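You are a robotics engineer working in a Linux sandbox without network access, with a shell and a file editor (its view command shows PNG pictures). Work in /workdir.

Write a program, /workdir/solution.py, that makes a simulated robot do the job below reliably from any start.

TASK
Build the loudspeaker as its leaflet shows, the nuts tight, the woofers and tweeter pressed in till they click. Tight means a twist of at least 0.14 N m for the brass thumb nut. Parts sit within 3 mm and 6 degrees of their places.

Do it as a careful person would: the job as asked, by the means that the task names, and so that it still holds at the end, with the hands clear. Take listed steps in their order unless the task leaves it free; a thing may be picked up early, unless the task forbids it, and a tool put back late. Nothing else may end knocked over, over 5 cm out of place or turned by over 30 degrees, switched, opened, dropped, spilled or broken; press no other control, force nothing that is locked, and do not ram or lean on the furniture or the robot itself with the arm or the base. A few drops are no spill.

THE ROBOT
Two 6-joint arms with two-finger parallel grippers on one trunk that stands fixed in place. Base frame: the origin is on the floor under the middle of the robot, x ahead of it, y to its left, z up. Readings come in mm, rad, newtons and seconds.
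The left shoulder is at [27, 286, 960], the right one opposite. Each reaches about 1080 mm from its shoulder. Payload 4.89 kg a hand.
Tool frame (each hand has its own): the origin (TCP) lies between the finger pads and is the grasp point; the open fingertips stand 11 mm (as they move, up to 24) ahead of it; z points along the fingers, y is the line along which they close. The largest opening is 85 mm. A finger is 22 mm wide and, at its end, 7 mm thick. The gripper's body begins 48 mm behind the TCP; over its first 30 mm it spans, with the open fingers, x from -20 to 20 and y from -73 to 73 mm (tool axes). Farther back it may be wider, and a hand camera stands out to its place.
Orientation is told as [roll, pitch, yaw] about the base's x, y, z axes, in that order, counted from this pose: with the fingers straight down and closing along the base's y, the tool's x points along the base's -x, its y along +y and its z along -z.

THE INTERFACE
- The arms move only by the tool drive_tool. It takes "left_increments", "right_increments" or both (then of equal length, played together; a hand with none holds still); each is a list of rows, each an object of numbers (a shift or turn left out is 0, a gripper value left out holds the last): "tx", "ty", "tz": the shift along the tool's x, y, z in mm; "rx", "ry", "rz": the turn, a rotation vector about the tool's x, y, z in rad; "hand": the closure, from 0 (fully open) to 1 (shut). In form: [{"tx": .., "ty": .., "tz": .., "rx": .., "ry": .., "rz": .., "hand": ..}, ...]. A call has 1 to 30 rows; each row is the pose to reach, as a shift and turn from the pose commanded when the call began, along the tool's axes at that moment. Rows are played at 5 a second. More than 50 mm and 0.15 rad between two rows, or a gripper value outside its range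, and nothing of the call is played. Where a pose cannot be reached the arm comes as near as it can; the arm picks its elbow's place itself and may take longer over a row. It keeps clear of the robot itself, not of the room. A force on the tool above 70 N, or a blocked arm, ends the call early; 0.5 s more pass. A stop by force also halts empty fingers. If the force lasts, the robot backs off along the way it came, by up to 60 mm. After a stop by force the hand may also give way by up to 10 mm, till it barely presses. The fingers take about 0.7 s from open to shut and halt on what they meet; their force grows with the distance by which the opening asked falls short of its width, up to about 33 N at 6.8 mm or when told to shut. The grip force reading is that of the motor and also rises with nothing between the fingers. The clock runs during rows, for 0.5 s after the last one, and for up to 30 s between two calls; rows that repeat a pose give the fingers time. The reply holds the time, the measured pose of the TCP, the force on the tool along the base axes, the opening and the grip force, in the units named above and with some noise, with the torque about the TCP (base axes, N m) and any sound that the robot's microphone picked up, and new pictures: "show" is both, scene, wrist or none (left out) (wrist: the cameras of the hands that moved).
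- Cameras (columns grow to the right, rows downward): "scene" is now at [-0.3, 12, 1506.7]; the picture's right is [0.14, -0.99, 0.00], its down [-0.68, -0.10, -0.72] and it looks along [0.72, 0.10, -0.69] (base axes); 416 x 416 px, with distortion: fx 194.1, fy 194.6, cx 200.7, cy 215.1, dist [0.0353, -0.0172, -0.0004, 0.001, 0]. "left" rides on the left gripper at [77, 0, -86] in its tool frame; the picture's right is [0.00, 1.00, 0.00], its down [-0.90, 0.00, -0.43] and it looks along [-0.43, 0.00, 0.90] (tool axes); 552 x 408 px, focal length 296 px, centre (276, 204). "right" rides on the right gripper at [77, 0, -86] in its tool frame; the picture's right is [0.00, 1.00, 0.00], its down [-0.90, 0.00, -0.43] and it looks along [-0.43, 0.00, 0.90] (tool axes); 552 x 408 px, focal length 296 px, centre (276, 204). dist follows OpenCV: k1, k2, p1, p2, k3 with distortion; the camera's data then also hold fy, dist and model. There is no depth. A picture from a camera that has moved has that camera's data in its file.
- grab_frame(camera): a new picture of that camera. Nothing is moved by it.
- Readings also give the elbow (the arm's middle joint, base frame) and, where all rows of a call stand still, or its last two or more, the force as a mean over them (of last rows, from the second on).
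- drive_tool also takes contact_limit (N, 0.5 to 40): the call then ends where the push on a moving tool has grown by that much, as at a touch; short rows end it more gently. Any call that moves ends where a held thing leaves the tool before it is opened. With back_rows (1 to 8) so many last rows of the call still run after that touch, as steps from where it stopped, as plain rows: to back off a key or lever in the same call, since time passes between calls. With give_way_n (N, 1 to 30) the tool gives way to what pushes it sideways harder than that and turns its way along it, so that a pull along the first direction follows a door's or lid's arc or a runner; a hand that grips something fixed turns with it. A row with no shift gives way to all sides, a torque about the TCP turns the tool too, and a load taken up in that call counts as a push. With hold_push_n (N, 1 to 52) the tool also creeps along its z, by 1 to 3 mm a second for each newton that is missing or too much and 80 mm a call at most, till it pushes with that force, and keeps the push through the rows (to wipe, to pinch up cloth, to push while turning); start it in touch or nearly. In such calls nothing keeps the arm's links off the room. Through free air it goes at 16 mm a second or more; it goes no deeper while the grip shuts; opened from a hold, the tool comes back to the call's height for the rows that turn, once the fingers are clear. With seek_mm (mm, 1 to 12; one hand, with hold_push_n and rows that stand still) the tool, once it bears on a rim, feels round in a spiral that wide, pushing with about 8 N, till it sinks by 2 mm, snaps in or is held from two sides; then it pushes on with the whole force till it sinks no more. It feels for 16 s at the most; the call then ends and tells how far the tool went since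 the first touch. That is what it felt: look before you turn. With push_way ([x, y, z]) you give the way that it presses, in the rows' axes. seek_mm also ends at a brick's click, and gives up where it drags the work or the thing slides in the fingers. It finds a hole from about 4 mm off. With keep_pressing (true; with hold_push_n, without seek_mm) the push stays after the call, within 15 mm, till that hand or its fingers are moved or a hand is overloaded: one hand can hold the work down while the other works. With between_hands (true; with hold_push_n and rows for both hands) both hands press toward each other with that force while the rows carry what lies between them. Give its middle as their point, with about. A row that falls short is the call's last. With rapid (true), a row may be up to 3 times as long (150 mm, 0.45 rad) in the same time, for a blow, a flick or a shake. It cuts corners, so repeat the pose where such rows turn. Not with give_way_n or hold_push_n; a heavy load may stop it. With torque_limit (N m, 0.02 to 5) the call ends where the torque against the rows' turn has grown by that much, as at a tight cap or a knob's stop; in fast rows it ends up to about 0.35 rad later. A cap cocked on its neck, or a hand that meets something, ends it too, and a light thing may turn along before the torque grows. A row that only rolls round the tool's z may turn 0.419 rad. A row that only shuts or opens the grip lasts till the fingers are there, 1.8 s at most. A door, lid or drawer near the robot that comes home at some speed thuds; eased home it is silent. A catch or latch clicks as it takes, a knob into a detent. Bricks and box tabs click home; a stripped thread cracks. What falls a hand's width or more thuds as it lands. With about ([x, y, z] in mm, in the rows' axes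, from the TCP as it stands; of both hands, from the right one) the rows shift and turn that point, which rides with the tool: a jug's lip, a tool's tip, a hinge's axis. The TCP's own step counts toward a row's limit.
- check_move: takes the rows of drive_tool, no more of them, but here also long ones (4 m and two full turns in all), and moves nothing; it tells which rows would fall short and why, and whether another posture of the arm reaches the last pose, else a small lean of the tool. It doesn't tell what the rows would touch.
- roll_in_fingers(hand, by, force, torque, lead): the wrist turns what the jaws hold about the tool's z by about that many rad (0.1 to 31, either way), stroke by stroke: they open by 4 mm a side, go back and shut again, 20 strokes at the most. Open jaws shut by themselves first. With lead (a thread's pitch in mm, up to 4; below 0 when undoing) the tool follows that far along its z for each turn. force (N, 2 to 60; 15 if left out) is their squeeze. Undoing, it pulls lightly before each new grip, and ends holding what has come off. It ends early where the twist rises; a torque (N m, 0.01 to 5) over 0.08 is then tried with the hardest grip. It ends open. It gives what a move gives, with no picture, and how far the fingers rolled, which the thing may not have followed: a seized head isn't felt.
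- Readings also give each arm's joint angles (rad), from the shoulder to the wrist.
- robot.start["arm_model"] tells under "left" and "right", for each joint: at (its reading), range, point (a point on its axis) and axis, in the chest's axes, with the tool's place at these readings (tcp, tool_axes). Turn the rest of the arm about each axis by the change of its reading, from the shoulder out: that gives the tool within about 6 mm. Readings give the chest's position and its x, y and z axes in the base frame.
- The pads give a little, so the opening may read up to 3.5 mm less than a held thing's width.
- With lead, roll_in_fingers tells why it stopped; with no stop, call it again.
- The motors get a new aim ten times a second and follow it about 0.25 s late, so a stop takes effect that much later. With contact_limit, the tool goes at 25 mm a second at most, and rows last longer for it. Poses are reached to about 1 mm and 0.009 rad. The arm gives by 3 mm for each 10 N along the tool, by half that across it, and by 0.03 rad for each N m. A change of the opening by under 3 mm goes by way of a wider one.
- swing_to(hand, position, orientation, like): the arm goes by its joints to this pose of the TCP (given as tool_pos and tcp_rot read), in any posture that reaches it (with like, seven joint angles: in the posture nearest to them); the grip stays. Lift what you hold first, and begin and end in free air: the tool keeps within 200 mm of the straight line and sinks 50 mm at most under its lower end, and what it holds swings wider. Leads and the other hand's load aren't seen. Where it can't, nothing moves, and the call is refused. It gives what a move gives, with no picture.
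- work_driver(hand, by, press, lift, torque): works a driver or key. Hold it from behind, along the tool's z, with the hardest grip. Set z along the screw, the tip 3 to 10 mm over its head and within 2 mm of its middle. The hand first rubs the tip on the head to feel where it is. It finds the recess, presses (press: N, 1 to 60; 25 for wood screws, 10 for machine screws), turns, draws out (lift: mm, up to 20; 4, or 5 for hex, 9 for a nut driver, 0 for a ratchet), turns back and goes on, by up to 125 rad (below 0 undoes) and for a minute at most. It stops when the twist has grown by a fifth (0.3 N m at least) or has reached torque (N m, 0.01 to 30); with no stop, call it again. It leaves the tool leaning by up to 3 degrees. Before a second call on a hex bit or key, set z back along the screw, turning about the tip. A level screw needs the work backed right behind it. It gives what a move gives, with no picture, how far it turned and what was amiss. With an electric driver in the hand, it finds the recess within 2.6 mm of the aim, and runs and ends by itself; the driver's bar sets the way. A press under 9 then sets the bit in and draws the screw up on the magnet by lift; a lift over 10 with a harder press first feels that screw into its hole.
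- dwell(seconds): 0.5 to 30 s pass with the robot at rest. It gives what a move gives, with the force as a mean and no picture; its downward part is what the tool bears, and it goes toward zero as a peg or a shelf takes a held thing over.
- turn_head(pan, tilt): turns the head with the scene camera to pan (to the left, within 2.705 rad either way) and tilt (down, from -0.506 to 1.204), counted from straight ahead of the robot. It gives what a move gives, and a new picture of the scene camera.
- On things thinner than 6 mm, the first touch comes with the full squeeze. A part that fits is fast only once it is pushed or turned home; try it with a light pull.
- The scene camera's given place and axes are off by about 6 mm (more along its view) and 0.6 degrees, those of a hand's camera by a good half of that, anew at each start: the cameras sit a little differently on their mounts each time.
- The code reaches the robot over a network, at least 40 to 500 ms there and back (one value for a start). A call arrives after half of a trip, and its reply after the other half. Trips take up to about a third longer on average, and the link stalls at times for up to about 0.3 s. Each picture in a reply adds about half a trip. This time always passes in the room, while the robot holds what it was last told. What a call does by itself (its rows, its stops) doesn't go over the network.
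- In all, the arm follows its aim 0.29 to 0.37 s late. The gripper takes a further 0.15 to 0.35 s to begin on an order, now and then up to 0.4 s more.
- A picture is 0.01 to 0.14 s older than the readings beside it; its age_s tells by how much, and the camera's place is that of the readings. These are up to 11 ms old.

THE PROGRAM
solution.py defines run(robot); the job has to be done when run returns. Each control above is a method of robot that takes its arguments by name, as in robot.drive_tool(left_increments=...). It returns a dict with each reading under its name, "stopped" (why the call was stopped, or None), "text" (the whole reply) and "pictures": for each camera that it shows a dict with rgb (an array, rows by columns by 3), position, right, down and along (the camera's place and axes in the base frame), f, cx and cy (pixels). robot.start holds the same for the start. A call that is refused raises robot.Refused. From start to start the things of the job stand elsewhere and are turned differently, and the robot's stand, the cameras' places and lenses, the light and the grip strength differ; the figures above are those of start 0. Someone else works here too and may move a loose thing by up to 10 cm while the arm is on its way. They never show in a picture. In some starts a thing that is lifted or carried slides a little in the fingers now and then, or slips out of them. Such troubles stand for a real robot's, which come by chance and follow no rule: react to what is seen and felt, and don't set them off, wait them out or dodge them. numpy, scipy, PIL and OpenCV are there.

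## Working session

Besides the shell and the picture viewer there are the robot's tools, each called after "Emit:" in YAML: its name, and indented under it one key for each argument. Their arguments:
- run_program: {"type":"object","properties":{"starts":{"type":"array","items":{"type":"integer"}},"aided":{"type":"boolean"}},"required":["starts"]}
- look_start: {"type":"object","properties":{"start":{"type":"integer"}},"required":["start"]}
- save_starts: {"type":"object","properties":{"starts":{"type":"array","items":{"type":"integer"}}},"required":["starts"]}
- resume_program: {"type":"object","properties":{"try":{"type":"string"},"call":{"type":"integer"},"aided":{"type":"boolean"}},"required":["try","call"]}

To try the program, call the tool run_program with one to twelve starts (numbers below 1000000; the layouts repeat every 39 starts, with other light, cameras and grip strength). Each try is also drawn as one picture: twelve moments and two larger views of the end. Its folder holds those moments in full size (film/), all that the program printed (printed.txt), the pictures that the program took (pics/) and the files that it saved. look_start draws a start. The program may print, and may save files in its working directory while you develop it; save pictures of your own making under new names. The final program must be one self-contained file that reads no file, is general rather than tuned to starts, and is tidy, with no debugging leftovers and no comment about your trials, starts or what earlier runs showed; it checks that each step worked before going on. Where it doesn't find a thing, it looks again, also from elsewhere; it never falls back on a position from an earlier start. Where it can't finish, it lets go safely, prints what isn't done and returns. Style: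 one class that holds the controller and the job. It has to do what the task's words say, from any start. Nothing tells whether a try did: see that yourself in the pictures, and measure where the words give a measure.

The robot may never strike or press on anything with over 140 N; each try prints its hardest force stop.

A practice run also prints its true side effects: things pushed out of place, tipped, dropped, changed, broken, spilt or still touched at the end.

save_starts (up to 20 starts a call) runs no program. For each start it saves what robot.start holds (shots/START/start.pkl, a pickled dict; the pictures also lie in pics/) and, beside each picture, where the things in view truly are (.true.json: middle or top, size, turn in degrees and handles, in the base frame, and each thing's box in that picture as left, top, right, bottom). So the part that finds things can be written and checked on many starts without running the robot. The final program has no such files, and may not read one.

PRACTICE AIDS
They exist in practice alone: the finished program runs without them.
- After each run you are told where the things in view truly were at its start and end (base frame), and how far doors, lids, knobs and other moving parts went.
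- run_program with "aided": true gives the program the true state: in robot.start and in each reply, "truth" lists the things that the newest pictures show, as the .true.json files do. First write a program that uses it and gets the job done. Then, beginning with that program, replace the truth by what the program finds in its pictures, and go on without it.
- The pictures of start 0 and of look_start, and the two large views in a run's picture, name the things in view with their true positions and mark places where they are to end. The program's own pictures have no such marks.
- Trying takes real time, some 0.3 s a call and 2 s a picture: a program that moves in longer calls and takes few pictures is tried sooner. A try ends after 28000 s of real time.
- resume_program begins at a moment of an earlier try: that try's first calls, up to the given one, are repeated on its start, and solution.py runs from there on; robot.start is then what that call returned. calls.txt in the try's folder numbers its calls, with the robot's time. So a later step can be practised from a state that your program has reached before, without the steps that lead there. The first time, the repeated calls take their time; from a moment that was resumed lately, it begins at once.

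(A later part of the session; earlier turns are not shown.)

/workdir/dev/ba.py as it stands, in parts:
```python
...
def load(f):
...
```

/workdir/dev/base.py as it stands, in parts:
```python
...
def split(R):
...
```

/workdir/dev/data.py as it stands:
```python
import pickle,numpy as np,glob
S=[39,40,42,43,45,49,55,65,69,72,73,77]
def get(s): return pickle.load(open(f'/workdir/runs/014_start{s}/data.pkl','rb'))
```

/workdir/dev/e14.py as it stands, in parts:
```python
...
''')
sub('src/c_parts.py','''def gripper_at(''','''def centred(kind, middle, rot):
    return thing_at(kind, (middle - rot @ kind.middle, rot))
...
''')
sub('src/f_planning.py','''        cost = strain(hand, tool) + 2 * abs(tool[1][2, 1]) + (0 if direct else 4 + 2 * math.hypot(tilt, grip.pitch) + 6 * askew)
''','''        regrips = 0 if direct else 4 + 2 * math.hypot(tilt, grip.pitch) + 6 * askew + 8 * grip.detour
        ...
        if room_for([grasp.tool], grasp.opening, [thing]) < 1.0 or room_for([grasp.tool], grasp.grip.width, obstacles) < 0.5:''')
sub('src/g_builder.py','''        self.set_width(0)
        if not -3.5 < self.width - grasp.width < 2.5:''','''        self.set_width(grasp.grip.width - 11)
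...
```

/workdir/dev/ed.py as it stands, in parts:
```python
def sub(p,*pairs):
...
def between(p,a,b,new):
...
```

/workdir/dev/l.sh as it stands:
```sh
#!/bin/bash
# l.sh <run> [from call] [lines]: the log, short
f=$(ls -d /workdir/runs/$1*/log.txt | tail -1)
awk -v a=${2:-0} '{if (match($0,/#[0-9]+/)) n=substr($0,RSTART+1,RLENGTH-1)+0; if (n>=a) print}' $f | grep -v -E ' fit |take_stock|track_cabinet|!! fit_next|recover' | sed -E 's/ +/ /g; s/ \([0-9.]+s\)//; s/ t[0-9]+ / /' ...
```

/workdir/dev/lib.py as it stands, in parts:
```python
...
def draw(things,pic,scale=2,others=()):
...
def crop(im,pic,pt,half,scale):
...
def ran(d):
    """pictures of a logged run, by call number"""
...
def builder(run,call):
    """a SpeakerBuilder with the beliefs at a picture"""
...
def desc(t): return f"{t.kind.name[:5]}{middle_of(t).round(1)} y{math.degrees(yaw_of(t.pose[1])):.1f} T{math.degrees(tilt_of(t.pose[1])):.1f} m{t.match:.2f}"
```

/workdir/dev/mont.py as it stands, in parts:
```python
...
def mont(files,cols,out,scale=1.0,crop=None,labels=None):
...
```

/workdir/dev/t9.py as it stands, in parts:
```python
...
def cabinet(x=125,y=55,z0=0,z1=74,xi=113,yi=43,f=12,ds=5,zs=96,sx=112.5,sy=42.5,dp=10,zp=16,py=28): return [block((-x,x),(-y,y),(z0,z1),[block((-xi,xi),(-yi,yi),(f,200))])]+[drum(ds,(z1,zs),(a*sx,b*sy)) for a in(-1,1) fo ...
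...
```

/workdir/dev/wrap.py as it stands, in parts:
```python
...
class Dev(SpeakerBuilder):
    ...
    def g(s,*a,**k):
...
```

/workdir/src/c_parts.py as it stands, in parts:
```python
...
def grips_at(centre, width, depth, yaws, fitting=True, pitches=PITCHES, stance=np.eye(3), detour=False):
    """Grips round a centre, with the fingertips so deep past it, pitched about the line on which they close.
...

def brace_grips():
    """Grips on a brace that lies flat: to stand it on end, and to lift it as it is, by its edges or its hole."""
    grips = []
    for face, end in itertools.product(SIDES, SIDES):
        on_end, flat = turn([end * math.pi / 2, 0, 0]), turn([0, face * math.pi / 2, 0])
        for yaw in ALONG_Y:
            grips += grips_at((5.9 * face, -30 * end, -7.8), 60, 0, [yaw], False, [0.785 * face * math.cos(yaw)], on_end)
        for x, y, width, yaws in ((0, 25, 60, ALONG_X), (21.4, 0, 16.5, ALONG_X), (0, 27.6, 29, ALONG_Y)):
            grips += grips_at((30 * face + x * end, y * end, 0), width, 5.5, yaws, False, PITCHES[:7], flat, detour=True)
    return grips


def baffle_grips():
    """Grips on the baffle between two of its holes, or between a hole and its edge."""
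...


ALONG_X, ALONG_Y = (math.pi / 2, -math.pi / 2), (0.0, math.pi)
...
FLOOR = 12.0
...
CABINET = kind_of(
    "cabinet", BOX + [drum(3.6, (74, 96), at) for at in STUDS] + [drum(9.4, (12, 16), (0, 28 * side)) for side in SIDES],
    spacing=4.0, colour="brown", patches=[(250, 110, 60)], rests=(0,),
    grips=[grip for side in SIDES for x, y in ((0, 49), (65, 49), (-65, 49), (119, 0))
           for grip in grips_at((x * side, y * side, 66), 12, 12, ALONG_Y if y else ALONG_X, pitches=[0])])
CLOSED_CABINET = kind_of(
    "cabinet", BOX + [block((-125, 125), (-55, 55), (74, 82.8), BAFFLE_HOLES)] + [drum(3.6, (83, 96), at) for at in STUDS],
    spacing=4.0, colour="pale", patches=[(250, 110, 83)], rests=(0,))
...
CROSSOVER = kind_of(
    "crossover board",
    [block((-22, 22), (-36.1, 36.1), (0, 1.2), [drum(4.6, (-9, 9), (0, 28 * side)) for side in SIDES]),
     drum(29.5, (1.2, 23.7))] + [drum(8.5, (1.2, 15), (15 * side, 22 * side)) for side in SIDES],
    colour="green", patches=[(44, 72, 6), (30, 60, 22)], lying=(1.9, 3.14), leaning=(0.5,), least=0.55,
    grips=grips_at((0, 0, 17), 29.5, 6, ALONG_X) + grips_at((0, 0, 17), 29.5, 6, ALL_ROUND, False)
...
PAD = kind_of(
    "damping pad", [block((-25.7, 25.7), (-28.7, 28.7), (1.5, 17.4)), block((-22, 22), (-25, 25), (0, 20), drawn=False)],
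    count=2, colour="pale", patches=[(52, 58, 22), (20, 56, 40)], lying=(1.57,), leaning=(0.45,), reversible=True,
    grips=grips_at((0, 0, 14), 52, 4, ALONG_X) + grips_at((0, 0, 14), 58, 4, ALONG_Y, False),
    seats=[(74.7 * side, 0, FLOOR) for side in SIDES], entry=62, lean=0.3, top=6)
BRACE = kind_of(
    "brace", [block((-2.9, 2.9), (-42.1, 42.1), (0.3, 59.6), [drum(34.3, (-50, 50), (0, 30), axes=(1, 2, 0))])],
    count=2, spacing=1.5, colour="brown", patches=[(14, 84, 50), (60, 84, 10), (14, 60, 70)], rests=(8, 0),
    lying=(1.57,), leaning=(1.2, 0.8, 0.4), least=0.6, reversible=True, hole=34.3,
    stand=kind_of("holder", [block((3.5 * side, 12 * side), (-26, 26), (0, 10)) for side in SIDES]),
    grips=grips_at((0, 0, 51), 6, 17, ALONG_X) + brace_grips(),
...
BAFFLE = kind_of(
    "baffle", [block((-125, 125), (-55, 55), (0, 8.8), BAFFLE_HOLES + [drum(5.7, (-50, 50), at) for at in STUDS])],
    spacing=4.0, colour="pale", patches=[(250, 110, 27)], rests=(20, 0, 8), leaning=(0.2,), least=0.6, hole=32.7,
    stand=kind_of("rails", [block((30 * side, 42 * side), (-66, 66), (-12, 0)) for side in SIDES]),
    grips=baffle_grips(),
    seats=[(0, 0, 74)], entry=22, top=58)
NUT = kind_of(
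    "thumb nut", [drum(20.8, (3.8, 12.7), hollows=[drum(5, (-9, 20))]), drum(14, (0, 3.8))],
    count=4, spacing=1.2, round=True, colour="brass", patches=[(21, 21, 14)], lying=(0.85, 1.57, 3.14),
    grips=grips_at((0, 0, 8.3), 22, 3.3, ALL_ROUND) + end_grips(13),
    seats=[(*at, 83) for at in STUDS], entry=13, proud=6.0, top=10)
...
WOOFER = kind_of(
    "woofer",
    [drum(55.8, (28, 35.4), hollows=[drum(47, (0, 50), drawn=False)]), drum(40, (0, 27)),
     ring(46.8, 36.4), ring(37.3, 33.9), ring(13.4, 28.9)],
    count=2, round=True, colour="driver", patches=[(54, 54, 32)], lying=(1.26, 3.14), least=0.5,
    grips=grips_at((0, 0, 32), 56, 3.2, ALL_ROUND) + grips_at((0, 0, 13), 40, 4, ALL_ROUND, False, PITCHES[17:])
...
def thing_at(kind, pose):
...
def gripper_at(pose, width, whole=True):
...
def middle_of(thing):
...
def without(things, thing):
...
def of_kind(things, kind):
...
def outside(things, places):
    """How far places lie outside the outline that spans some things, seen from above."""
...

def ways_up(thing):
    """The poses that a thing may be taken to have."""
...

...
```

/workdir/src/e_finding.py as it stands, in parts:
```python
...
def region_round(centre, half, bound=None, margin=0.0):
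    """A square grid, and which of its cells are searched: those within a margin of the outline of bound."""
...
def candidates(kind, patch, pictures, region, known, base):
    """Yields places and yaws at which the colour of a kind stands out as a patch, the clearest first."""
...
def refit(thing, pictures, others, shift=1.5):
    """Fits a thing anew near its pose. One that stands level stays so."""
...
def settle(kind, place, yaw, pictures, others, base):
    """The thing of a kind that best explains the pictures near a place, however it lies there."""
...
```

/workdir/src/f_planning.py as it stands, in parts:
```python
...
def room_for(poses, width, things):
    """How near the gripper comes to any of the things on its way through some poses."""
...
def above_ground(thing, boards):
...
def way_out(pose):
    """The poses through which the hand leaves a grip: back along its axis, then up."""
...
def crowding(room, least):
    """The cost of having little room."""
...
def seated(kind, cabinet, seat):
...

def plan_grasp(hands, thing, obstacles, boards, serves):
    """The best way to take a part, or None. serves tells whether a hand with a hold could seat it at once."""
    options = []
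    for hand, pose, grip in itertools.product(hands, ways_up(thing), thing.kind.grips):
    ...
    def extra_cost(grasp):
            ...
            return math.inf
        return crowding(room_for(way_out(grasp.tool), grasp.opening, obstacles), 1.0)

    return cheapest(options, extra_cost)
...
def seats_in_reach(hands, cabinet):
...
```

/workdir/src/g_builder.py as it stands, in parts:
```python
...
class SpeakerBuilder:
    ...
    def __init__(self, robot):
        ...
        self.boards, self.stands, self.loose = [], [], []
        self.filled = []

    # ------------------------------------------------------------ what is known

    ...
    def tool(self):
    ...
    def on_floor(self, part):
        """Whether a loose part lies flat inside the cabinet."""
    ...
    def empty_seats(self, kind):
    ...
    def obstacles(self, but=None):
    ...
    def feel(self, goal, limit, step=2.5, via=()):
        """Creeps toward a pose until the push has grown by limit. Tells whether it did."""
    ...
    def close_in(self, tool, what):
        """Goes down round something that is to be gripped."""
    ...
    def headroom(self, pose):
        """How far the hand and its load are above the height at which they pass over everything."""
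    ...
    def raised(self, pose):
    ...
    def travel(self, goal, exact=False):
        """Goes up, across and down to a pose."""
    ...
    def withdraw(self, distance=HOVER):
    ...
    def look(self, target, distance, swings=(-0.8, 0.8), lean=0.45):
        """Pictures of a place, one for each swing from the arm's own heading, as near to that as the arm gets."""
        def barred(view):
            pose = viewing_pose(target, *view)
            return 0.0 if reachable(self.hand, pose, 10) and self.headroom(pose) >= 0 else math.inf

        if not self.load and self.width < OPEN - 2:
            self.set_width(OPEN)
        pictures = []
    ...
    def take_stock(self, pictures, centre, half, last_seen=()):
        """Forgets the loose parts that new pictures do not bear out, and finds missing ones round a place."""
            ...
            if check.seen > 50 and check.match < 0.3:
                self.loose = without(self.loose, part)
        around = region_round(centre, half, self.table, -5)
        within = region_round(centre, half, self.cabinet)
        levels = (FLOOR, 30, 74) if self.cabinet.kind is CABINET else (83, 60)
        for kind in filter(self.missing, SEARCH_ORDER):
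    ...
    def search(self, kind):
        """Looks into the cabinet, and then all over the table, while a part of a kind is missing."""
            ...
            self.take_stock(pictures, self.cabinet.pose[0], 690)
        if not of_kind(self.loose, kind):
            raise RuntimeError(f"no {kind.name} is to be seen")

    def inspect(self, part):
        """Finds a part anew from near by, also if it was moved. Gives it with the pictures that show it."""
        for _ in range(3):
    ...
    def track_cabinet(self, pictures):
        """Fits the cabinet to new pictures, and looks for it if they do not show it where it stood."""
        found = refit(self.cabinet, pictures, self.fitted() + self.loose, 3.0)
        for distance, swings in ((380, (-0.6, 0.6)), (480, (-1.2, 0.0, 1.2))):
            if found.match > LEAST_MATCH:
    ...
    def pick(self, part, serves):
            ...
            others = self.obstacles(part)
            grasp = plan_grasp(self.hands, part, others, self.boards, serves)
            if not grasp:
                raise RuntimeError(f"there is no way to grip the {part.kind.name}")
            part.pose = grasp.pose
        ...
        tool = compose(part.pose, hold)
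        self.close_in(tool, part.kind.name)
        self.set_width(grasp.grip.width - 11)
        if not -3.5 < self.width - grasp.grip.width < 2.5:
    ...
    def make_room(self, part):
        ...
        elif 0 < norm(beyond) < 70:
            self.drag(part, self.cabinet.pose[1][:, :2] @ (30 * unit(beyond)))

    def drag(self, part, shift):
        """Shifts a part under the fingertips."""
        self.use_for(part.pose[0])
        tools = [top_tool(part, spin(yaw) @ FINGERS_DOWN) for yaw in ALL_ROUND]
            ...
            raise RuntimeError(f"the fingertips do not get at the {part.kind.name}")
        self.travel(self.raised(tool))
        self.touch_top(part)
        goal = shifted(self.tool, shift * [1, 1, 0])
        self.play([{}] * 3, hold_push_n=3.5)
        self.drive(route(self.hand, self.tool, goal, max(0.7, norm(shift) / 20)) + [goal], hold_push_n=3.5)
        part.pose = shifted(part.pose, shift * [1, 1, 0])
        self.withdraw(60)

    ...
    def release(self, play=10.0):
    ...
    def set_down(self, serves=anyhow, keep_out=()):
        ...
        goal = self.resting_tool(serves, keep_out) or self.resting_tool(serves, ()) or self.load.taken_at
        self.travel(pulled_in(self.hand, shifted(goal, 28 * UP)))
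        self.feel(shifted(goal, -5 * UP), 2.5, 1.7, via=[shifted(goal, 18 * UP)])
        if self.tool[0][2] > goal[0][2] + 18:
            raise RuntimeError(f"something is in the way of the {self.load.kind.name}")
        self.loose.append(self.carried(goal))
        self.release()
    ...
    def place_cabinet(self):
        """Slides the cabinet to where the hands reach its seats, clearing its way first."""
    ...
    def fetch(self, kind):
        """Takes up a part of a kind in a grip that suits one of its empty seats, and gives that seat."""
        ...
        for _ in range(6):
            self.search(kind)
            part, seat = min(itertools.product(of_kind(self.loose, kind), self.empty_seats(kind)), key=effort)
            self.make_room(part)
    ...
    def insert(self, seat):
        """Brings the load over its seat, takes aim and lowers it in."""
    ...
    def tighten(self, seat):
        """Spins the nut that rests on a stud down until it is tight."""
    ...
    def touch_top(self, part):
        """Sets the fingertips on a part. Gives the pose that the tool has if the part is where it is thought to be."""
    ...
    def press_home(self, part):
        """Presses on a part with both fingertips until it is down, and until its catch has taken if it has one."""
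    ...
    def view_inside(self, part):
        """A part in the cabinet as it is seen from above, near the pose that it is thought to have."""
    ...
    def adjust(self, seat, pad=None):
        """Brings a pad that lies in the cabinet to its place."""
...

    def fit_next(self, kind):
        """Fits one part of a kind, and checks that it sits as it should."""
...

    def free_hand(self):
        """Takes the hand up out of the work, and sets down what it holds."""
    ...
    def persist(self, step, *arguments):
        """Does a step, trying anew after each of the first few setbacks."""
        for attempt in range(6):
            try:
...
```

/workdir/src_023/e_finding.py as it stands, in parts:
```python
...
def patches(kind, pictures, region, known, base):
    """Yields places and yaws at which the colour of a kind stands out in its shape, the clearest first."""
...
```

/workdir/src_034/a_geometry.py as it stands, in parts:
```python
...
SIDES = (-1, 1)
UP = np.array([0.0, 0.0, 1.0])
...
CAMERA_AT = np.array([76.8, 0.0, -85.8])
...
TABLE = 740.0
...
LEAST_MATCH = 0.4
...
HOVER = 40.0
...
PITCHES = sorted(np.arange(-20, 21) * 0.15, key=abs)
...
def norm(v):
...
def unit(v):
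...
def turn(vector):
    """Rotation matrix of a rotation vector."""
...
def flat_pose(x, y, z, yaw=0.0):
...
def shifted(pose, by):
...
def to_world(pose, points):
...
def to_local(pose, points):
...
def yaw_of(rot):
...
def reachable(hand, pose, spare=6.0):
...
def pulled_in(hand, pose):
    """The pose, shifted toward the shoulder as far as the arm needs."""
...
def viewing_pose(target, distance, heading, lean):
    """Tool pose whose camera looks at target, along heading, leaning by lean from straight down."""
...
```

```bash
cd /workdir; dev/l.sh 035_start122 86 42; echo; dev/l.sh 035_start124 64 50; echo; dev/l.sh 035_start117 147 22
```

```text
#86 !! DROPPED brace row 18 [739.8 58.3 908.1]
 #86 !! insert: dropped on purpose
#92 fit_next brace
#92 SEARCH brace
 #98 pick brace[689.9 421.3 777.9] y5.3 T0.0 m0.75 
 #102 inspect -> brace[689.9 421.3 778. ] y5.4 T0.0 m0.84 ERR[-0.1 0.3 -0. ] y0.4 T0
 #109 pick -> True left w6.3 [689.9 420.5 831.4] y96 T0
 #109 insert (36, 0, 12.0)
 #111 measure_load -> brace[740. 58.6 868.7] y-64.2 T1.5 m0.00 ERR[ 1. 0.6 -1.3] y-0.2 T0
 #118 lower -> True stops [59.7 59.6 59.2 57.4 37.6 10.1] end [ 0.5 0.1 10.1]
 #120 press_home brace[739.6 58.2 782. ] y115.6 T0.0 m0.00
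 #123 touch_top -> proud 6.3
 #128 touch_top -> proud 6.2
 #133 touch_top -> proud 6.2
 #138 touch_top -> proud 6.2
 #139 !! press_home: the brace does not go home
#147 fit_next brace
 #147 pick brace[739.3 58.4 787.9] y115.6 T0.0 m0.69 
 #151 inspect -> brace[739.4 58.7 788.6] y115.8 T0.5 m0.68 ERR[ 0.4 -0.3 0.6] y-0.2 T0
 #159 pick -> True right w5.9 [740.3 59.5 881.2] y26 T1
 #159 insert (36, 0, 12.0)
 #161 measure_load -> brace[740. 58.1 879.7] y115.5 T0.2 m0.00 ERR[0. 0.1 0.7] y0.5 T1
 #164 lower -> True stops [51.8 3.8] end [-0.1 -0.7 3.8]
 #166 press_home brace[739.5 57.7 782. ] y115.6 T0.0 m0.00
 #170 touch_top -> proud 6.4
 #175 touch_top -> proud 6.3
 #180 touch_top -> proud 6.3
 #185 touch_top -> proud 6.3
 #186 !! press_home: the brace does not go home
#194 fit_next brace
 #194 pick brace[740. 57.9 787.7] y115.7 T0.1 m0.69 
 #199 inspect -> brace[740.5 58.1 788.5] y115.7 T0.1 m0.69 ERR[0.5 0.1 0.5] y-0.3 T0
 #207 pick -> True right w5.8 [741.4 57.6 884. ] y26 T0
 #207 insert (36, 0, 12.0)
 #209 measure_load -> brace[740.6 56.3 879. ] y115.8 T0.3 m0.00 ERR[ 0.6 0.3 -0. ] y-0.2 T1
 #212 lower -> True stops [48.6 6.4] end [0.8 0.1 6.4]
 #214 press_home brace[741. 55.5 782. ] y115.7 T0.0 m0.00
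 #218 touch_top -> proud 6.3
 #223 touch_top -> proud 6.3
 #228 touch_top -> proud 6.2
 #233 touch_top -> proud 6.2
 #234 !! press_home: the brace does not go home

#64 !! DROPPED brace row 7 [707. 250.8 907.4]
 #64 !! insert: dropped on purpose
#70 fit_next brace
 #70 pick brace[704.6 269.7 747. ] y143.8 T87.8 m0.82 
 #74 inspect -> brace[704.6 269.5 747. ] y153.1 T92.0 m0.82 ERR[-0.4 -0.5 -1. ] y61.1 T93
 #81 pick -> False left w59.8 [708. 272.3 793.3] y59 T40
 #81 set_down 
 #83 measure_load -> brace[704.3 269.1 856.9] y143.8 T88.0 m0.00 ERR[ 0.3 0.1 -0.1] y64.8 T92
 #87 pick brace[ 767. -108.3 790.4] y-0.0 T90.0 m0.00 
 #93 inspect -> brace[ 768. -108.1 789.5] y-0.2 T90.1 m0.79 ERR[ 0. -0.1 -0.5] y-0.2 T90
 #101 pick -> False right w6.1 [ 767.6 -134.3 820.6] y-90 T47
 #101 set_down 
 #103 measure_load -> brace[ 767.7 -108. 892.5] y180.0 T89.8 m0.00 ERR[-0.3 0. -0.5] y-0.0 T90
 #107 pick brace[ 767. -108.3 778. ] y-75.0 T0.0 m0.00 
 #112 inspect -> brace[ 766.9 -108.9 778. ] y105.2 T0.0 m0.77 ERR[-0.1 0.1 -0. ] y0.2 T0
 #121 pick -> True left w6.1 [ 766.5 -109.1 831.3] y15 T0
 #121 insert (36, 0, 12.0)
 #122 !! insert: the brace slipped out of the fingers
#128 fit_next brace
#128 SEARCH brace
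 #134 survey 0
 #155 survey 1
 #176 survey 2
 #197 pick brace[626.6 506.9 777.9] y2.2 T0.0 m0.76 
 #202 inspect -> brace[626.8 507. 777.1] y2.3 T0.2 m0.87 ERR[ 0.8 0. -0.9] y0.3 T0
 #209 pick -> True left w6.0 [626.7 506.7 830.9] y92 T0
 #209 insert (36, 0, 12.0)
 #211 measure_load -> brace[783. 133. 879.4] y-93.6 T0.1 m0.00 ERR[-0. -0. -0.6] y0.4 T0
 #214 lower -> True stops [52.8 5.3] end [ 0.5 -0.1 5.3]
 #216 press_home brace[782. 132.7 782. ] y86.1 T0.0 m0.00
 #219 touch_top -> proud 6.3
 #224 touch_top -> proud 6.4
 #229 touch_top -> proud 6.3
 #234 touch_top -> proud 6.5
 #235 !! press_home: the brace does not go home
#243 fit_next brace
#243 SEARCH brace
 #249 survey 0
 #270 pick brace[782.6 133.2 788.1] y86.2 T0.1 m0.73 
 #275 inspect -> brace[781.1 133.2 787.6] y86.2 T0.1 m0.66 ERR[-1.9 0.2 -0.4] y0.2 T0
 #275 !! pick: there is no way to grip the brace
#280 fit_next brace
 #280 pick brace[781.1 133.2 787.6] y86.2 T0.1 m0.66 
 #284 inspect -> brace[782.2 133.4 787.6] y86.2 T0.1 m0.69 ERR[-0.8 0.4 -0.4] y0.2 T0
 #284 !! pick: there is no way to grip the brace
#289 fit_next brace
 #289 pick brace[782.2 133.4 787.6] y86.2 T0.1 m0.69 
 #293 inspect -> brace[780.9 133.3 788. ] y86.2 T0.4 m0.71 ERR[-2.1 0.3 -0. ] y0.2 T0
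 #293 !! pick: there is no way to grip the brace
!! SKIPPED brace

#147 !! DROPPED brace row 6 [739.1 251.8 908. ]
 #147 !! insert: dropped on purpose
#153 fit_next brace
 #153 pick brace[747.9 305.6 758.9] y-27.9 T94.2 m0.78 
 #157 inspect -> brace[748. 305.6 758.7] y-27.9 T94.3 m0.74 ERR[ 0. 0.6 -1.3] y78.1 T86
 #164 pick -> False left w59.7 [746.1 304.2 803.7] y82 T25
 #164 set_down 
 #166 measure_load -> brace[748.3 306.4 869.5] y-26.8 T94.0 m0.00 ERR[ 0.3 0.4 -1.5] y83.2 T85
 #169 !! set_down: something is in the way of the brace
 #170 set_down
 #172 measure_load -> brace[877.7 234.7 892.4] y120.1 T89.9 m0.00 ERR[ 0.7 -1.3 28.4] y0.1 T90
 #174 !! set_down: something is in the way of the brace
 #175 set_down
 #177 measure_load -> brace[877.4 233.6 891.7] y119.6 T90.2 m0.00 ERR[ 0.4 -1.4 27.7] y-0.4 T90
 #179 !! set_down: something is in the way of the brace
 #180 set_down
 #182 measure_load -> brace[878.6 235.3 892.7] y120.4 T89.9 m0.00 ERR[ 1.6 -1.7 27.7] y0.4 T90
 #184 !! set_down: something is in the way of the brace
 #185 set_down
 #187 measure_load -> brace[877.8 233.6 892.1] y120.1 T89.8 m0.00 ERR[ 0.8 -1.4 28.1] y0.1 T90
 #189 !! set_down: something is in the way of the brace
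!! SKIPPED brace
```

```bash
cd /workdir; dev/l.sh 035_start119 86 12; echo; dev/l.sh 035_start121 132 12; echo;  dev/l.sh 035_start123 251 16; echo; dev/l.sh 035_start123 626 12; echo; dev/l.sh 035_start123 96 10; echo; dev/l.sh 035_start116 428 12
```

```text
#86 !! DROPPED brace row 2 [647.7 296.6 908.5]
 #86 !! insert: dropped on purpose
#92 fit_next brace
 #92 pick brace[683.4 334.7 750.7] y10.8 T89.8 m0.83 
 #96 inspect -> brace[683.5 335. 751.6] y10.1 T89.7 m0.84 ERR[-0.5 -0. 0.6] y-43.9 T90
 #103 !! pick: the fingers met something on their way to the brace
#110 fit_next brace
 #110 pick brace[683.4 334.9 751.4] y10.2 T89.3 m0.84 
 #114 inspect -> brace[683.4 334.8 750.6] y10.0 T90.8 m0.79 ERR[-0.6 -0.2 -0.4] y-23.0 T90
 #119 !! pick: the fingers met something on their way to the brace
#126 fit_next brace
 #126 pick brace[683.3 334.5 750.9] y9.9 T89.3 m0.79 

#132 !! DROPPED brace row 12 [762.3 58. 906.8]
 #132 !! insert: dropped on purpose
#138 fit_next brace
 #138 pick brace[808.5 145.5 744.2] y39.2 T88.9 m0.75 
 #142 inspect -> brace[809.1 145.5 743. ] y39.4 T90.8 m0.78 ERR[ 0.1 0.5 -0. ] y-6.6 T90
 #147 !! pick: the fingers met something on their way to the brace
#154 fit_next brace
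 #154 pick brace[809. 145.3 742.7] y39.6 T90.0 m0.78 
 #158 inspect -> brace[809.1 145.3 743.3] y39.6 T89.5 m0.80 ERR[0.1 0.3 0.3] y26.6 T90
 #164 !! pick: the fingers met something on their way to the brace
#171 fit_next brace
 #171 pick brace[809.1 145.3 743.3] y39.5 T89.5 m0.80 

 #251 lower -> True stops [21.8 21.1 1.4] end [ 0.1 -0.7 1.4]
 #253 press_home baffl[741.2 -26.1 818.4] y50.6 T0.0 m0.00
 #257 touch_top -> proud 1.4
#258 fit_next thumb nut
 #258 pick thumb[757.5 179.6 754.4] y45.0 T0.0 m0.00 
 #263 inspect -> thumb[756.5 180.3 753.1] y-0.0 T1.7 m0.77 ERR[ 0.5 0.3 -0.9] y0.0 T0
 #268 !! pick: the fingers met something on their way to the thumb nut
#275 fit_next thumb nut
 #275 pick thumb[756.6 180.3 753.1] y0.0 T1.5 m0.77 
 #279 inspect -> thumb[756.3 180.3 754.3] y-0.0 T0.0 m0.78 ERR[0.3 0.3 0.3] y0.0 T0
 #286 !! pick: the fingers met something on their way to the thumb nut
#293 fit_next thumb nut
 #293 pick thumb[756.2 180.4 754.3] y-0.0 T0.0 m0.78 
 #297 inspect -> thumb[755.9 180.6 754.3] y-0.0 T0.0 m0.76 ERR[-0.1 0.6 0.3] y0.0 T0
 #303 !! pick: the fingers met something on their way to the thumb nut
#310 fit_next thumb nut

#626 !! DROPPED woofer row 10 [698.8 -84.4 900. ]
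 #626 !! insert: dropped on purpose
#632 fit_next woofer
 #632 pick woofe[692. -83.2 818.2] y0.0 T0.0 m0.57 
 #636 inspect -> woofe[693.9 -85.7 818.2] y-0.0 T0.0 m0.52 ERR[-0.1 -1.7 4.2] y0.0 T0
 #643 !! pick: the fingers met something on their way to the woofer
#650 fit_next woofer
 #650 pick woofe[693.4 -85.3 818.2] y-0.0 T0.0 m0.52 
 #654 inspect -> woofe[692.9 -83.3 818.2] y-0.0 T0.0 m0.53 ERR[-1.1 0.7 4.2] y0.0 T0
 #660 !! pick: the fingers met something on their way to the woofer
#667 fit_next woofer
 #667 pick woofe[693. -84.4 818.2] y-0.0 T0.0 m0.53 

#96 !! DROPPED brace row 11 [735.5 84.6 905.9]
 #96 !! insert: dropped on purpose
#102 fit_next brace
 #102 pick brace[607.9 -74.5 798.7] y4.6 T82.5 m0.74 
 #106 !! inspect: the brace is not where it was
 #106 !! pick: the brace is not where it was
#111 fit_next brace
 #111 pick brace[763.7 -34.7 841.2] y136.1 T47.1 m0.67 
 #121 !! inspect: the brace is not where it was
 #121 !! pick: the brace is not where it was

#428 !! DROPPED thumb nut row 5 [820.2 -14.9 879. ]
 #428 !! insert: dropped on purpose
#434 fit_next thumb nut
 #434 pick thumb[865.6 48. 751.2] y102.6 T177.5 m0.68 
 #440 !! inspect: the thumb nut is not where it was
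 #440 !! pick: the thumb nut is not where it was
#445 fit_next thumb nut
 #445 pick thumb[738.5 296.8 756.8] y-75.6 T94.4 m0.44 
 #449 !! inspect: the thumb nut is not where it was
 #449 !! pick: the thumb nut is not where it was
#454 fit_next thumb nut
#454 SEARCH thumb nut
```

```bash
cd /workdir/dev; cat > t39.py <<'EOF'
from lib import *
ims=[];lab=[]
for a in sys.argv[1:]:
    r,c,pt=a.split(':'); D,P=ran('035_start'+r); c=int(c); pt=np.array(pt.split(','),float)
    for k in [k for k in P if k>c][:4]:
        p=P[k]; im=draw(p.loose,p,3); ims.append(crop(im,p,to_world(p.cabinet.pose,pt),150,3)); lab.append(f'{r} {k} {p.where[-1]}')
mont(ims,4,'/workdir/v/a.png',labels=lab)
EOF
timeout 200 python t39.py 116:428:-47,-88,6 119:259:-119,-86,12 121:602:-21,89,24 119:86:279,118,11 121:132:38,-104,3; cd ..; dev/l.sh 035_start119 259 14; dev/l.sh 035_start121 602 14; dev/l.sh 035_start121 726 8; grep -n "STOP" runs/035_start119/log.txt | head -5; sed -n '100,104p' runs/035_start119/calls.txt | cut -c1-300
```

```text
#259 !! DROPPED thumb nut row 5 [764.9 -81.7 877.2]
 #259 !! insert: dropped on purpose
#265 fit_next thumb nut
 #265 pick thumb[803.5 -99.1 756.1] y91.8 T37.3 m0.69 
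 #269 inspect -> thumb[805. -97.4 749.2] y90.5 T41.0 m0.60 ERR[ 0. -2.4 -2.8] y-0.0 T141
 #269 !! pick: there is no way to grip the thumb nut
#274 fit_next thumb nut
 #274 drag thumb[805. -97.4 749.2] y90.5 T41.0 m0.60 [29.4 -5.99 0. ]
 #279 touch_top -> proud 0.4
 #282 pick thumb[ 834.4 -103.4 749.2] y90.5 T41.0 m0.60 
 #287 inspect -> thumb[814.4 -88.7 747.1] y-150.7 T178.8 m0.78 ERR[0.4 0.3 1.1] y-0.0 T180
 #287 !! pick: there is no way to grip the thumb nut
#292 fit_next thumb nut
 #292 drag thumb[814.4 -88.7 747.1] y-150.7 T178.8 m0.78 [29.39 -6.01 0. ]
#602 !! DROPPED woofer row 4 [792. -7.8 898. ]
 #602 !! insert: dropped on purpose
#608 fit_next woofer
 #608 pick woofe[687.7 -13.8 762.7] y135.7 T71.3 m0.58 
 #613 inspect -> woofe[687.9 -14.7 763.1] y134.7 T73.9 m0.51 ERR[-0.1 0.3 -0.9] y0.0 T72
 #622 pick -> False left w55.5 [666.6 -6.9 809.8] y-67 T44
 #622 set_down 
 #624 measure_load -> woofe[684.7 -16.5 874.7] y134.8 T73.1 m0.00 ERR[-3.3 -1.5 0.7] y0.0 T72
 #629 pick woofe[853. 153.7 758.2] y-60.0 T0.0 m0.00 
 #635 !! inspect: the woofer is not where it was
 #635 !! pick: the woofer is not where it was
#640 fit_next woofer
#640 SEARCH woofer
 #646 survey 0
 #726 lower -> True stops [0.] end [ 0.2 -0.6 0. ]
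 #728 press_home woofe[789.7 -5.4 815.2] y125.6 T0.0 m0.00
 #731 touch_top -> proud 1.1
 #732 STOP None ['snap'] [790.0, -5.1, 854.9] [-2.0, -1.4, 11.5] w 44.3
 #736 touch_top -> proud -0.1
#737 fit_next woofer
#737 SEARCH woofer
 #744 survey 0
109:     #212 STOP stopped in row 8 (left hand): the held thing left the tool; the commanded pose is now the measured one  [822.1, 292.5, 887.3] [-0.6, 1.4, -0.4] w 27.8
136:     #257 STOP None ['thud'] [764.8, -81.6, 877.2] [0.1, 1.3, -0.2] w 46.4
238:     #451 STOP the twist at the wrist rose to the torque asked for  [762.5, -80.5, 852.0] [0.2, 0.6, 0.0] w 32.9
247:     #469 STOP None ['thud'] [739.7, -140.2, 876.2] [0.0, -0.4, 0.5] w 46.9
270:     #504 STOP the twist at the wrist rose to the torque asked for  [807.9, 140.8, 854.0] [-0.5, 0.8, 0.2] w 32.6
100 258.5 s drive_tool
101 259.7 s drive_tool
102 260.9 s drive_tool
103 263.6 s drive_tool
104 265.2 s drive_tool
```

View /workdir/v/a.png

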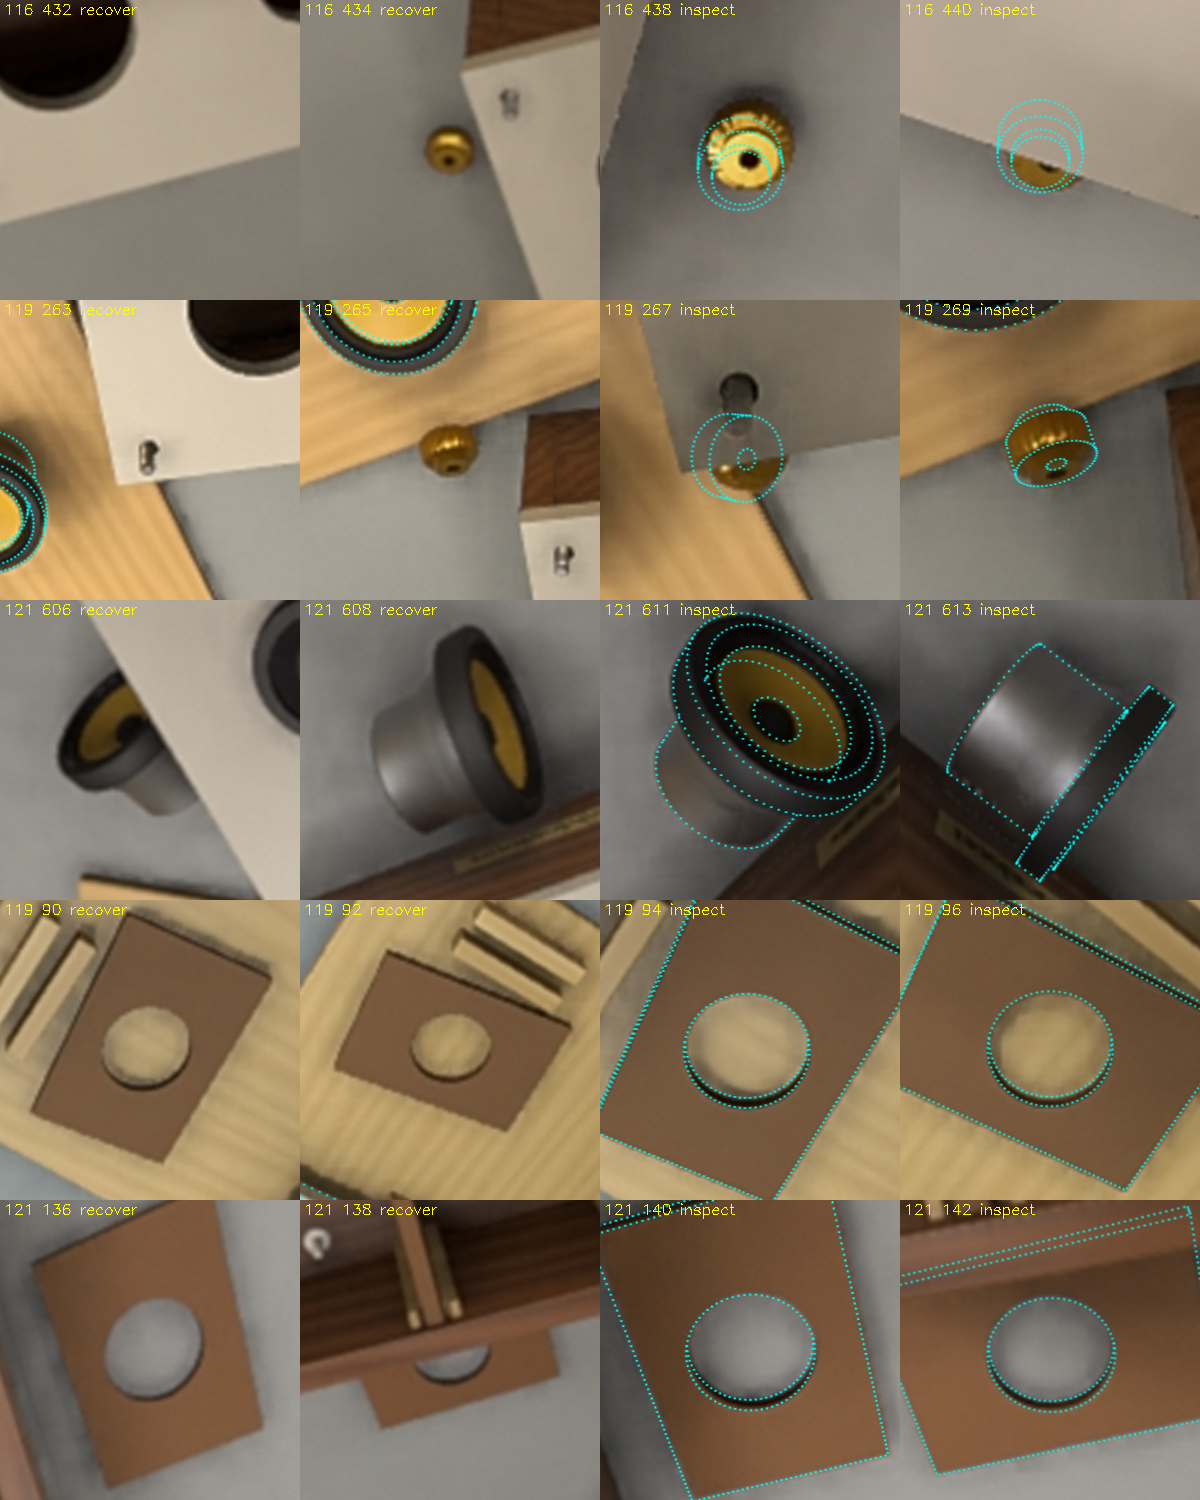

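```bash
cd /workdir; dev/l.sh 035_start119 292 30; cd dev; cat > t40.py <<'EOF'
from lib import *
for run,call in (('035_start119',100),('035_start119',117),('035_start121',145),('035_start121',162)):
    D,P=ran(run); k=max(k for k in P if k<=call+1); s,_=builder(run,k); p=P[k]
    t=min(of_kind(s.loose,BRACE),key=lambda t:norm(middle_of(t)-p.tool[0])); g=plan_grasp(s.hands,t,s.obstacles(t),s.boards,anyhow)
    print(run,k,p.where[-1],desc(t),g.grip.width,g.opening,g.grip.pitch,g.grip.detour,'tool',g.tool[0],'ground',[round(above_ground(gripper_at(g.tool,w),s.boards),1) for w in (g.grip.width,g.opening)],'self',room_for([g.tool],g.opening,[t]),'obst',room_for(way_out(g.tool),g.opening,s.obstacles(t)),'hover',p.tool[0],p.width,'next',P[min(q for q in P if q>k)].tool[0])
EOF
timeout 200 python t40.py
```

```text
#292 fit_next thumb nut
 #292 drag thumb[814.4 -88.7 747.1] y-150.7 T178.8 m0.78 [29.39 -6.01 0. ]
 #298 touch_top -> proud -0.7
 #301 pick thumb[843.8 -94.8 747.1] y-150.7 T178.8 m0.78 
 #306 inspect -> thumb[823.9 -88.8 747.2] y-95.6 T178.0 m0.81
 #306 !! pick: there is no way to grip the thumb nut
#312 fit_next thumb nut
 #312 drag thumb[823.9 -88.8 747.2] y-95.6 T178.0 m0.81 [29.39 -6.02 0. ]
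 #317 touch_top -> proud -0.8
 #320 pick thumb[853.3 -94.8 747.2] y-95.6 T178.0 m0.81 
 #325 inspect -> thumb[838.3 -88.2 746.7] y-83.2 T177.4 m0.79 ERR[ 0.3 -0.2 0.7] y0.0 T180
 #325 !! pick: there is no way to grip the thumb nut
#330 fit_next thumb nut
 #330 drag thumb[838.3 -88.2 746.7] y-83.2 T177.4 m0.79 [29.39 -6.04 0. ]
 #335 touch_top -> proud -0.4
 #338 pick thumb[867.7 -94.2 746.7] y-83.2 T177.4 m0.79 
 #343 inspect -> thumb[850.6 -87.3 746.7] y77.1 T178.8 m0.80 ERR[-0.4 0.7 0.7] y-0.0 T180
 #351 pick -> False left w21.0 [853. -79.5 793.3] y-105 T25
 #351 set_down 
 #353 measure_load -> thumb[847.5 -85.3 856.2] y119.9 T179.2 m0.00 ERR[-0.5 0.7 0.2] y0.0 T180
 #357 pick thumb[610.8 34.6 751.6] y135.0 T106.0 m0.00 
 #362 inspect -> thumb[609. 32.4 751.5] y59.2 T89.3 m0.68 ERR[-0. 0.4 0.5] y0.0 T90
 #372 pick -> False right w21.9 [610.9 44.7 796.8] y56 T32
 #372 set_down 
 #374 measure_load -> thumb[607.8 32.4 860.3] y60.5 T86.9 m0.00 ERR[-1.2 0.4 1.3] y0.0 T90
 #378 pick thumb[610.8 34.6 747.3] y45.0 T9.1 m0.00 
 #383 inspect -> thumb[610.5 33.7 746.4] y0.0 T0.0 m0.78 ERR[ 0.5 -0.3 0.4] y-0.0 T0
 #397 inspect -> thumb[631.9 -44.2 746.4] y0.0 T0.0 m0.71 ERR[-0.1 -0.2 0.4] y-0.0 T0
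 #405 pick -> False left w21.8 [626.1 -36.6 790.6] y-60 T34
 #405 set_down 
035_start119 99 pick brace[683.5 335.  751.6] y10.1 T89.7 m0.00 29 43 0.0 True tool [678.67 362.08 772.43] ground [np.float64(1.1), np.float64(2.4)] self 4.552096529381835 obst 15.0 hover [677.2 363.2 812.3] 43.2 next [644.1 405.  995.7]
035_start119 117 pick brace[683.4 334.8 750.6] y9.7 T89.2 m0.00 29 43 0.0 True tool [678.51 361.95 772.8 ] ground [np.float64(1.4), np.float64(2.7)] self 4.519585809698951 obst 15.0 hover [678.3 362.2 813. ] 43.7 next [642.1 406.6 995. ]
035_start121 145 pick brace[809.1 145.5 743. ] y39.4 T90.8 m0.00 29 43 0.0 True tool [791.74 167.   765.16] ground [np.float64(1.7), np.float64(3.0)] self 4.5249557249578025 obst 15.0 hover [792.9 168.1 804.9] 42.8 next [767.4 220.  995.5]
035_start121 161 pick brace[809.1 145.3 743.3] y39.6 T89.5 m0.00 16.5 30.5 0.0 True tool [825.7  158.95 766.12] ground [np.float64(2.0), np.float64(2.8)] self 4.440609720166801 obst 8.76943470133321 hover [826.2 160.7 806.6] 31.1 next [798.8 209.9 997. ]
```

```bash
cd /workdir; grep -h -E "pick -> False" runs/035*/log.txt | sed -E 's/.*(left|right) w([0-9]+).*/\2/' | sort -n | uniq -c | tr '\n' ';'; cd dev; cat > t41.py <<'EOF'
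from lib import *
D,P=ran('035_start121'); ims=[];lab=[]
w=np.array([851,155,762.])
ks=[k for k in P if 622<k<660]
for k in ks:
    p=P[k]
    if in_frame(p,project(p,w),10) or p.held: ims.append(crop(draw(p.loose+([p.held] if p.held else []),p,3),p,middle_of(p.held) if p.held else w,150,3)); lab.append(f'{k} {p.where[-1]}')
mont(ims[:8],4,'/workdir/v/a.png',labels=lab)
ks=[k for k in P if 629<k<=635]; s,_=builder('035_start121',ks[0]); pics=[P[k] for k in ks]
print([ (u['centre'],u['tilt'],u['yaw']) for u in pics[0].truth if u['name']=='woofer'])
known=[s.cabinet]+[t for t in s.loose if norm(middle_of(t)-w)>30]
for place,yaw in itertools.islice(candidates(WOOFER,WOOFER.patches[0],pics,region_round(w,150),known,TABLE),3):
    t=settle(WOOFER,place,yaw,pics,known+s.boards,TABLE); print(place,t.pose and desc(t))
EOF
timeout 200 python t41.py
```

```text
      2 5;      2 6;     16 21;      4 22;      1 38;      3 42;      1 43;      3 55;      2 56;      4 59;      1 60;[([842.0, -242.0, 766.0], 0, -128.0), ([851.0, 155.0, 762.0], 14, 46.0)]
[854. 158.] woofe[854.2 157.7 758.2] y-0.0 T0.0 m0.39
[839. 185.] woofe[840.6 181.6 767.2] y-74.9 T75.9 m0.19
[860. 128.] woofe[843.9 144.9 758.2] y0.0 T0.0 m0.18
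```

```bash
cd /workdir/dev; cat > e15.py <<'EOF'
from ed import *
between('src/c_parts.py','def brace_grips','def baffle_grips','''def brace_grips():
    """Grips on the edges of a brace that lies flat: to stand it on end, or to lift it as it is."""
    grips = []
    for face, end in itertools.product(SIDES, SIDES):
        on_end, flat = turn([end * math.pi / 2, 0, 0]), turn([0, face * math.pi / 2, 0])
        for yaw in ALONG_Y:
            grips += grips_at((5.9 * face, -30 * end, -7.8), 60, 0, [yaw], False, [0.785 * face * math.cos(yaw)], on_end)
        for along in (12, 32):
            grips += grips_at((30 * face, along * end, 0), 60, 5.5, ALONG_X, False, PITCHES[:7], flat, detour=True)
    return grips


''')
sub('src/f_planning.py','''def plan_grasp(hands, thing, obstacles, boards, serves):
    """The best way to take a part, or None. serves tells whether a hand with a hold could seat it at once."""
''','''def plan_grasp(hands, thing, obstacles, boards, serves, failed=()):
    """The best way to take a part, or None.

    serves tells whether a hand with a hold could seat it at once. failed are tool poses that did not get it.
    """
''','''        return crowding(room_for(way_out(grasp.tool), grasp.opening, obstacles), 1.0)
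''','''        repeats = sum(norm(grasp.tool[0] - at) < 8 and abs(grasp.tool[1][:, 1] @ rot[:, 1]) > 0.8 for at, rot in failed)
        return crowding(room_for(way_out(grasp.tool), grasp.opening, obstacles), 1.0) + 3 * repeats
''')
sub('src/g_builder.py','''        self.filled = []
''','''        self.filled = []
        self.failed_grasps = []
''','others, self.boards, serves)\n            if not grasp:\n                raise','others, self.boards, serves, self.failed_grasps)\n            if not grasp:\n                raise',
'''        self.close_in(tool, part.kind.name)
''','''        self.failed_grasps.append(tool)
        self.close_in(tool, part.kind.name)
''','''        self.loose = without(self.loose, part)
        off_centre''','''        self.loose, self.failed_grasps = without(self.loose, part), []
        off_centre''',
'''        self.travel(pulled_in(self.hand, shifted(goal, 28 * UP)))
        self.feel(shifted(goal, -5 * UP), 2.5, 1.7, via=[shifted(goal, 18 * UP)])
        if self.tool[0][2] > goal[0][2] + 18:
            raise RuntimeError(f"something is in the way of the {self.load.kind.name}")
''','''        self.travel(pulled_in(self.hand, shifted(goal, HOVER * UP)))
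        self.feel(shifted(goal, -5 * UP), 2.5, 1.7, via=[pulled_in(self.hand, shifted(goal, z * UP)) for z in (30, 20)])
''','(83, 60)','(83, 58)','(30 * unit(beyond))','(42 * unit(beyond))','for attempt in range(6):','for attempt in range(8):',
'''        def barred(view):
            pose = viewing_pose(target, *view)
            return 0.0 if reachable(self.hand, pose, 10) and self.headroom(pose) >= 0 else math.inf
''','''        def barred(view):
            pose = viewing_pose(target, *view)
            if not reachable(self.hand, pose, 10) or self.headroom(pose) < 0:
                return math.inf
            return 1.5 * bool(self.cabinet and lies_behind(self.cabinet, target, to_world(pose, CAMERA_AT)))
''',
'''        for distance, swings in ((380''','''        if found.match < LEAST_MATCH:  # the baffle may have fallen onto it
            found = refit(thing_at(CLOSED_CABINET, self.cabinet.pose), pictures, self.loose, 3.0)
        for distance, swings in ((380''',
'''    def drag(self, part, shift):
        """Shifts a part under the fingertips."""
''','''    def hover_over(self, part):
        """Brings a hand over a part, turned so that its fingertips can come down on it."""
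''','''        self.travel(self.raised(tool))
        self.touch_top(part)
''','''        self.travel(self.raised(tool))

    def drag(self, part, shift):
        """Shifts a part under the fingertips."""
        self.hover_over(part)
        self.touch_top(part)
''')
between('src/g_builder.py','    def fit_next','    def free_hand','''    def finish_fallen(self, kind):
        """Pushes home a pad or driver that has fallen in at an empty seat. Tells whether there was one."""
        for part, seat in itertools.product(of_kind(self.loose, kind), self.empty_seats(kind)):
            off = to_local(self.cabinet.pose, middle_of(part)) - kind.middle - seat
            if kind is PAD and self.on_floor(part) and abs(off[0]) < abs(seat[0]):
                self.loose = without(self.loose, part)
                self.adjust(seat, thing_at(PAD, flat_pose(*part.pose[0][:2], TABLE + FLOOR, yaw_of(part.pose[1]))))
            elif kind.clicks and norm(off) < 7:
                self.loose = without(self.loose, part)
                self.hover_over(seated(kind, self.cabinet, seat))
                self.press_home(seated(kind, self.cabinet, seat))
                self.withdraw()
            else:
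                continue
            self.filled.append((kind, seat))
            return True
        return False

    def fit_next(self, kind):
        """Fits one part of a kind, and checks that it sits as it should."""
        self.search(kind)
        if self.finish_fallen(kind):
            return
        if self.cabinet.kind is CABINET and not seats_in_reach(self.hands, self.cabinet):
            self.place_cabinet()
        seat = self.fetch(kind)
        self.sounds = []
        self.insert(seat)
        self.release(7.0 if kind.lean else 10.0)
        if kind is NUT:
            self.tighten(seat)
        if kind is not PAD:
            self.withdraw(kind.grips[0].depth + 18)
            self.press_home(seated(kind, self.cabinet, seat))
        self.withdraw(max(kind.entry, 25))
        if kind is BAFFLE:
            self.cabinet.kind = CLOSED_CABINET
        if kind is PAD:
            self.adjust(seat)
        if kind is CROSSOVER:
            found = self.view_inside(seated(kind, self.cabinet, seat))
            if norm(found.pose[0] - seated(kind, self.cabinet, seat).pose[0]) > 3:
                raise RuntimeError("the crossover board does not sit on its pins")
        self.filled.append((kind, seat))

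''')
sub('src/g_builder.py','''            self.search(kind)
            part, seat = min(''','''            if not of_kind(self.loose, kind):
                raise RuntimeError(f"no {kind.name} is to be seen")
            part, seat = min(''','''        if not of_kind(self.loose, kind):
            raise RuntimeError(f"no {kind.name} is to be seen")

    def inspect''','''
    def inspect''')
sub('src/c_parts.py','def ways_up(','''def lies_behind(thing, place, eye):
    """Whether a place beside a thing is hidden by it, or nearly so."""
    near = place + 12.0 * np.array([[1, 0, 0], [-1, 0, 0], [0, 1, 0], [0, -1, 0]])
    return outside([thing], place) > 0 and hidden(thing.kind.solids, to_local(thing.pose, near), to_local(thing.pose, eye)).any()


def ways_up(''')
EOF
python e15.py; cd ..; sed -n '/    def search/,/    def inspect/p' src/g_builder.py; dev/build.sh; cd dev; cat > t42.py <<'EOF'
from lib import *
s,P=builder('035_start116',438); tgt=to_world(s.cabinet.pose,(-47,-88,6))
print([lies_behind(s.cabinet,tgt,camera_of(P[k])[0]) for k in (432,434,438,440)])
s.travel=lambda pose:print('view',pose[0],lies_behind(s.cabinet,tgt,to_world(pose,CAMERA_AT))); s.shoot=lambda:None; s.failed_grasps=[]
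s.look(tgt,220)
for call,pt in ((632,(-72,1,74)),):
    D,P=ran('035_start123'); ks=[k for k in P if 626<k<=632]; s,_=builder('035_start123',ks[0]); s.loose=[t for t in s.loose]; s.take_stock([P[k] for k in ks],to_world(s.cabinet.pose,pt),270)
    print([(desc(t),to_local(s.cabinet.pose,middle_of(t))) for t in of_kind(s.loose,WOOFER)])
D,P=ran('035_start124'); ks=[k for k in P if k>611][:2]; s,_=builder('035_start124',ks[0]); s.track_cabinet([P[k] for k in ks]); print(desc(s.cabinet))
EOF
OMP_NUM_THREADS=1 timeout 250 python t42.py; OMP_NUM_THREADS=1 timeout 200 python t37.py 1 3 4 6 7
```

```text
    def search(self, kind):
        """Looks into the cabinet, and then all over the table, while a part of a kind is missing."""
        for variant in range(4):
            if not self.missing(kind):
                return
            if variant:
                pictures = self.survey(variant - 1)
            else:
                self.use_for(self.cabinet.pose[0])
                pictures = self.look(middle_of(self.cabinet), 290, (-1.2, 0.0, 1.2), 0.3)
            self.track_cabinet(pictures)
            self.take_stock(pictures, self.cabinet.pose[0], 690)

    def inspect(self, part):
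2020 solution.py
[np.True_, np.False_, np.False_, np.True_]
view [861.04  67.75 900.45] False
view [865.07  49.71 901.46] False
[('woofe[ 917.9 -194.6  769.9] y-0.0 T0.9 m0.00', array([ -14.9 , -241.88,   29.93])), ('woofe[694.4 -83.9 813.9] y-0.0 T0.0 m0.78', array([-72.04,   0.88,  73.88]))]
cabin[781.2  92.1 788. ] y85.7 T0.0 m0.00
1 111 brace [396. 196.   4.] normal [-0.    0.01  1.  ] low 0.5 2.1s None {'ground': 112, 'reach': 128}
3 106 brace [167. -45.  14.] normal [-0.24  0.13  0.96] low 2.2 6.2s None {'obst': 42, 'ground': 156, 'reach': 42}
4 110 brace [99. 90. 13.] normal [ 0.04 -0.33  0.94] low -0.0 4.6s None {'ground': 156, 'reach': 76, 'obst': 8}
6 108 brace [64.  2. 54.] normal [-0.01 -0.51  0.86] low 26.3 6.4s None {'obst': 120, 'reach': 80}
7 112 brace [51. -2. 54.] normal [0.   0.51 0.86] low 26.3 4.1s left w60 detourTrue T21 directFalse st1.6 {}
```

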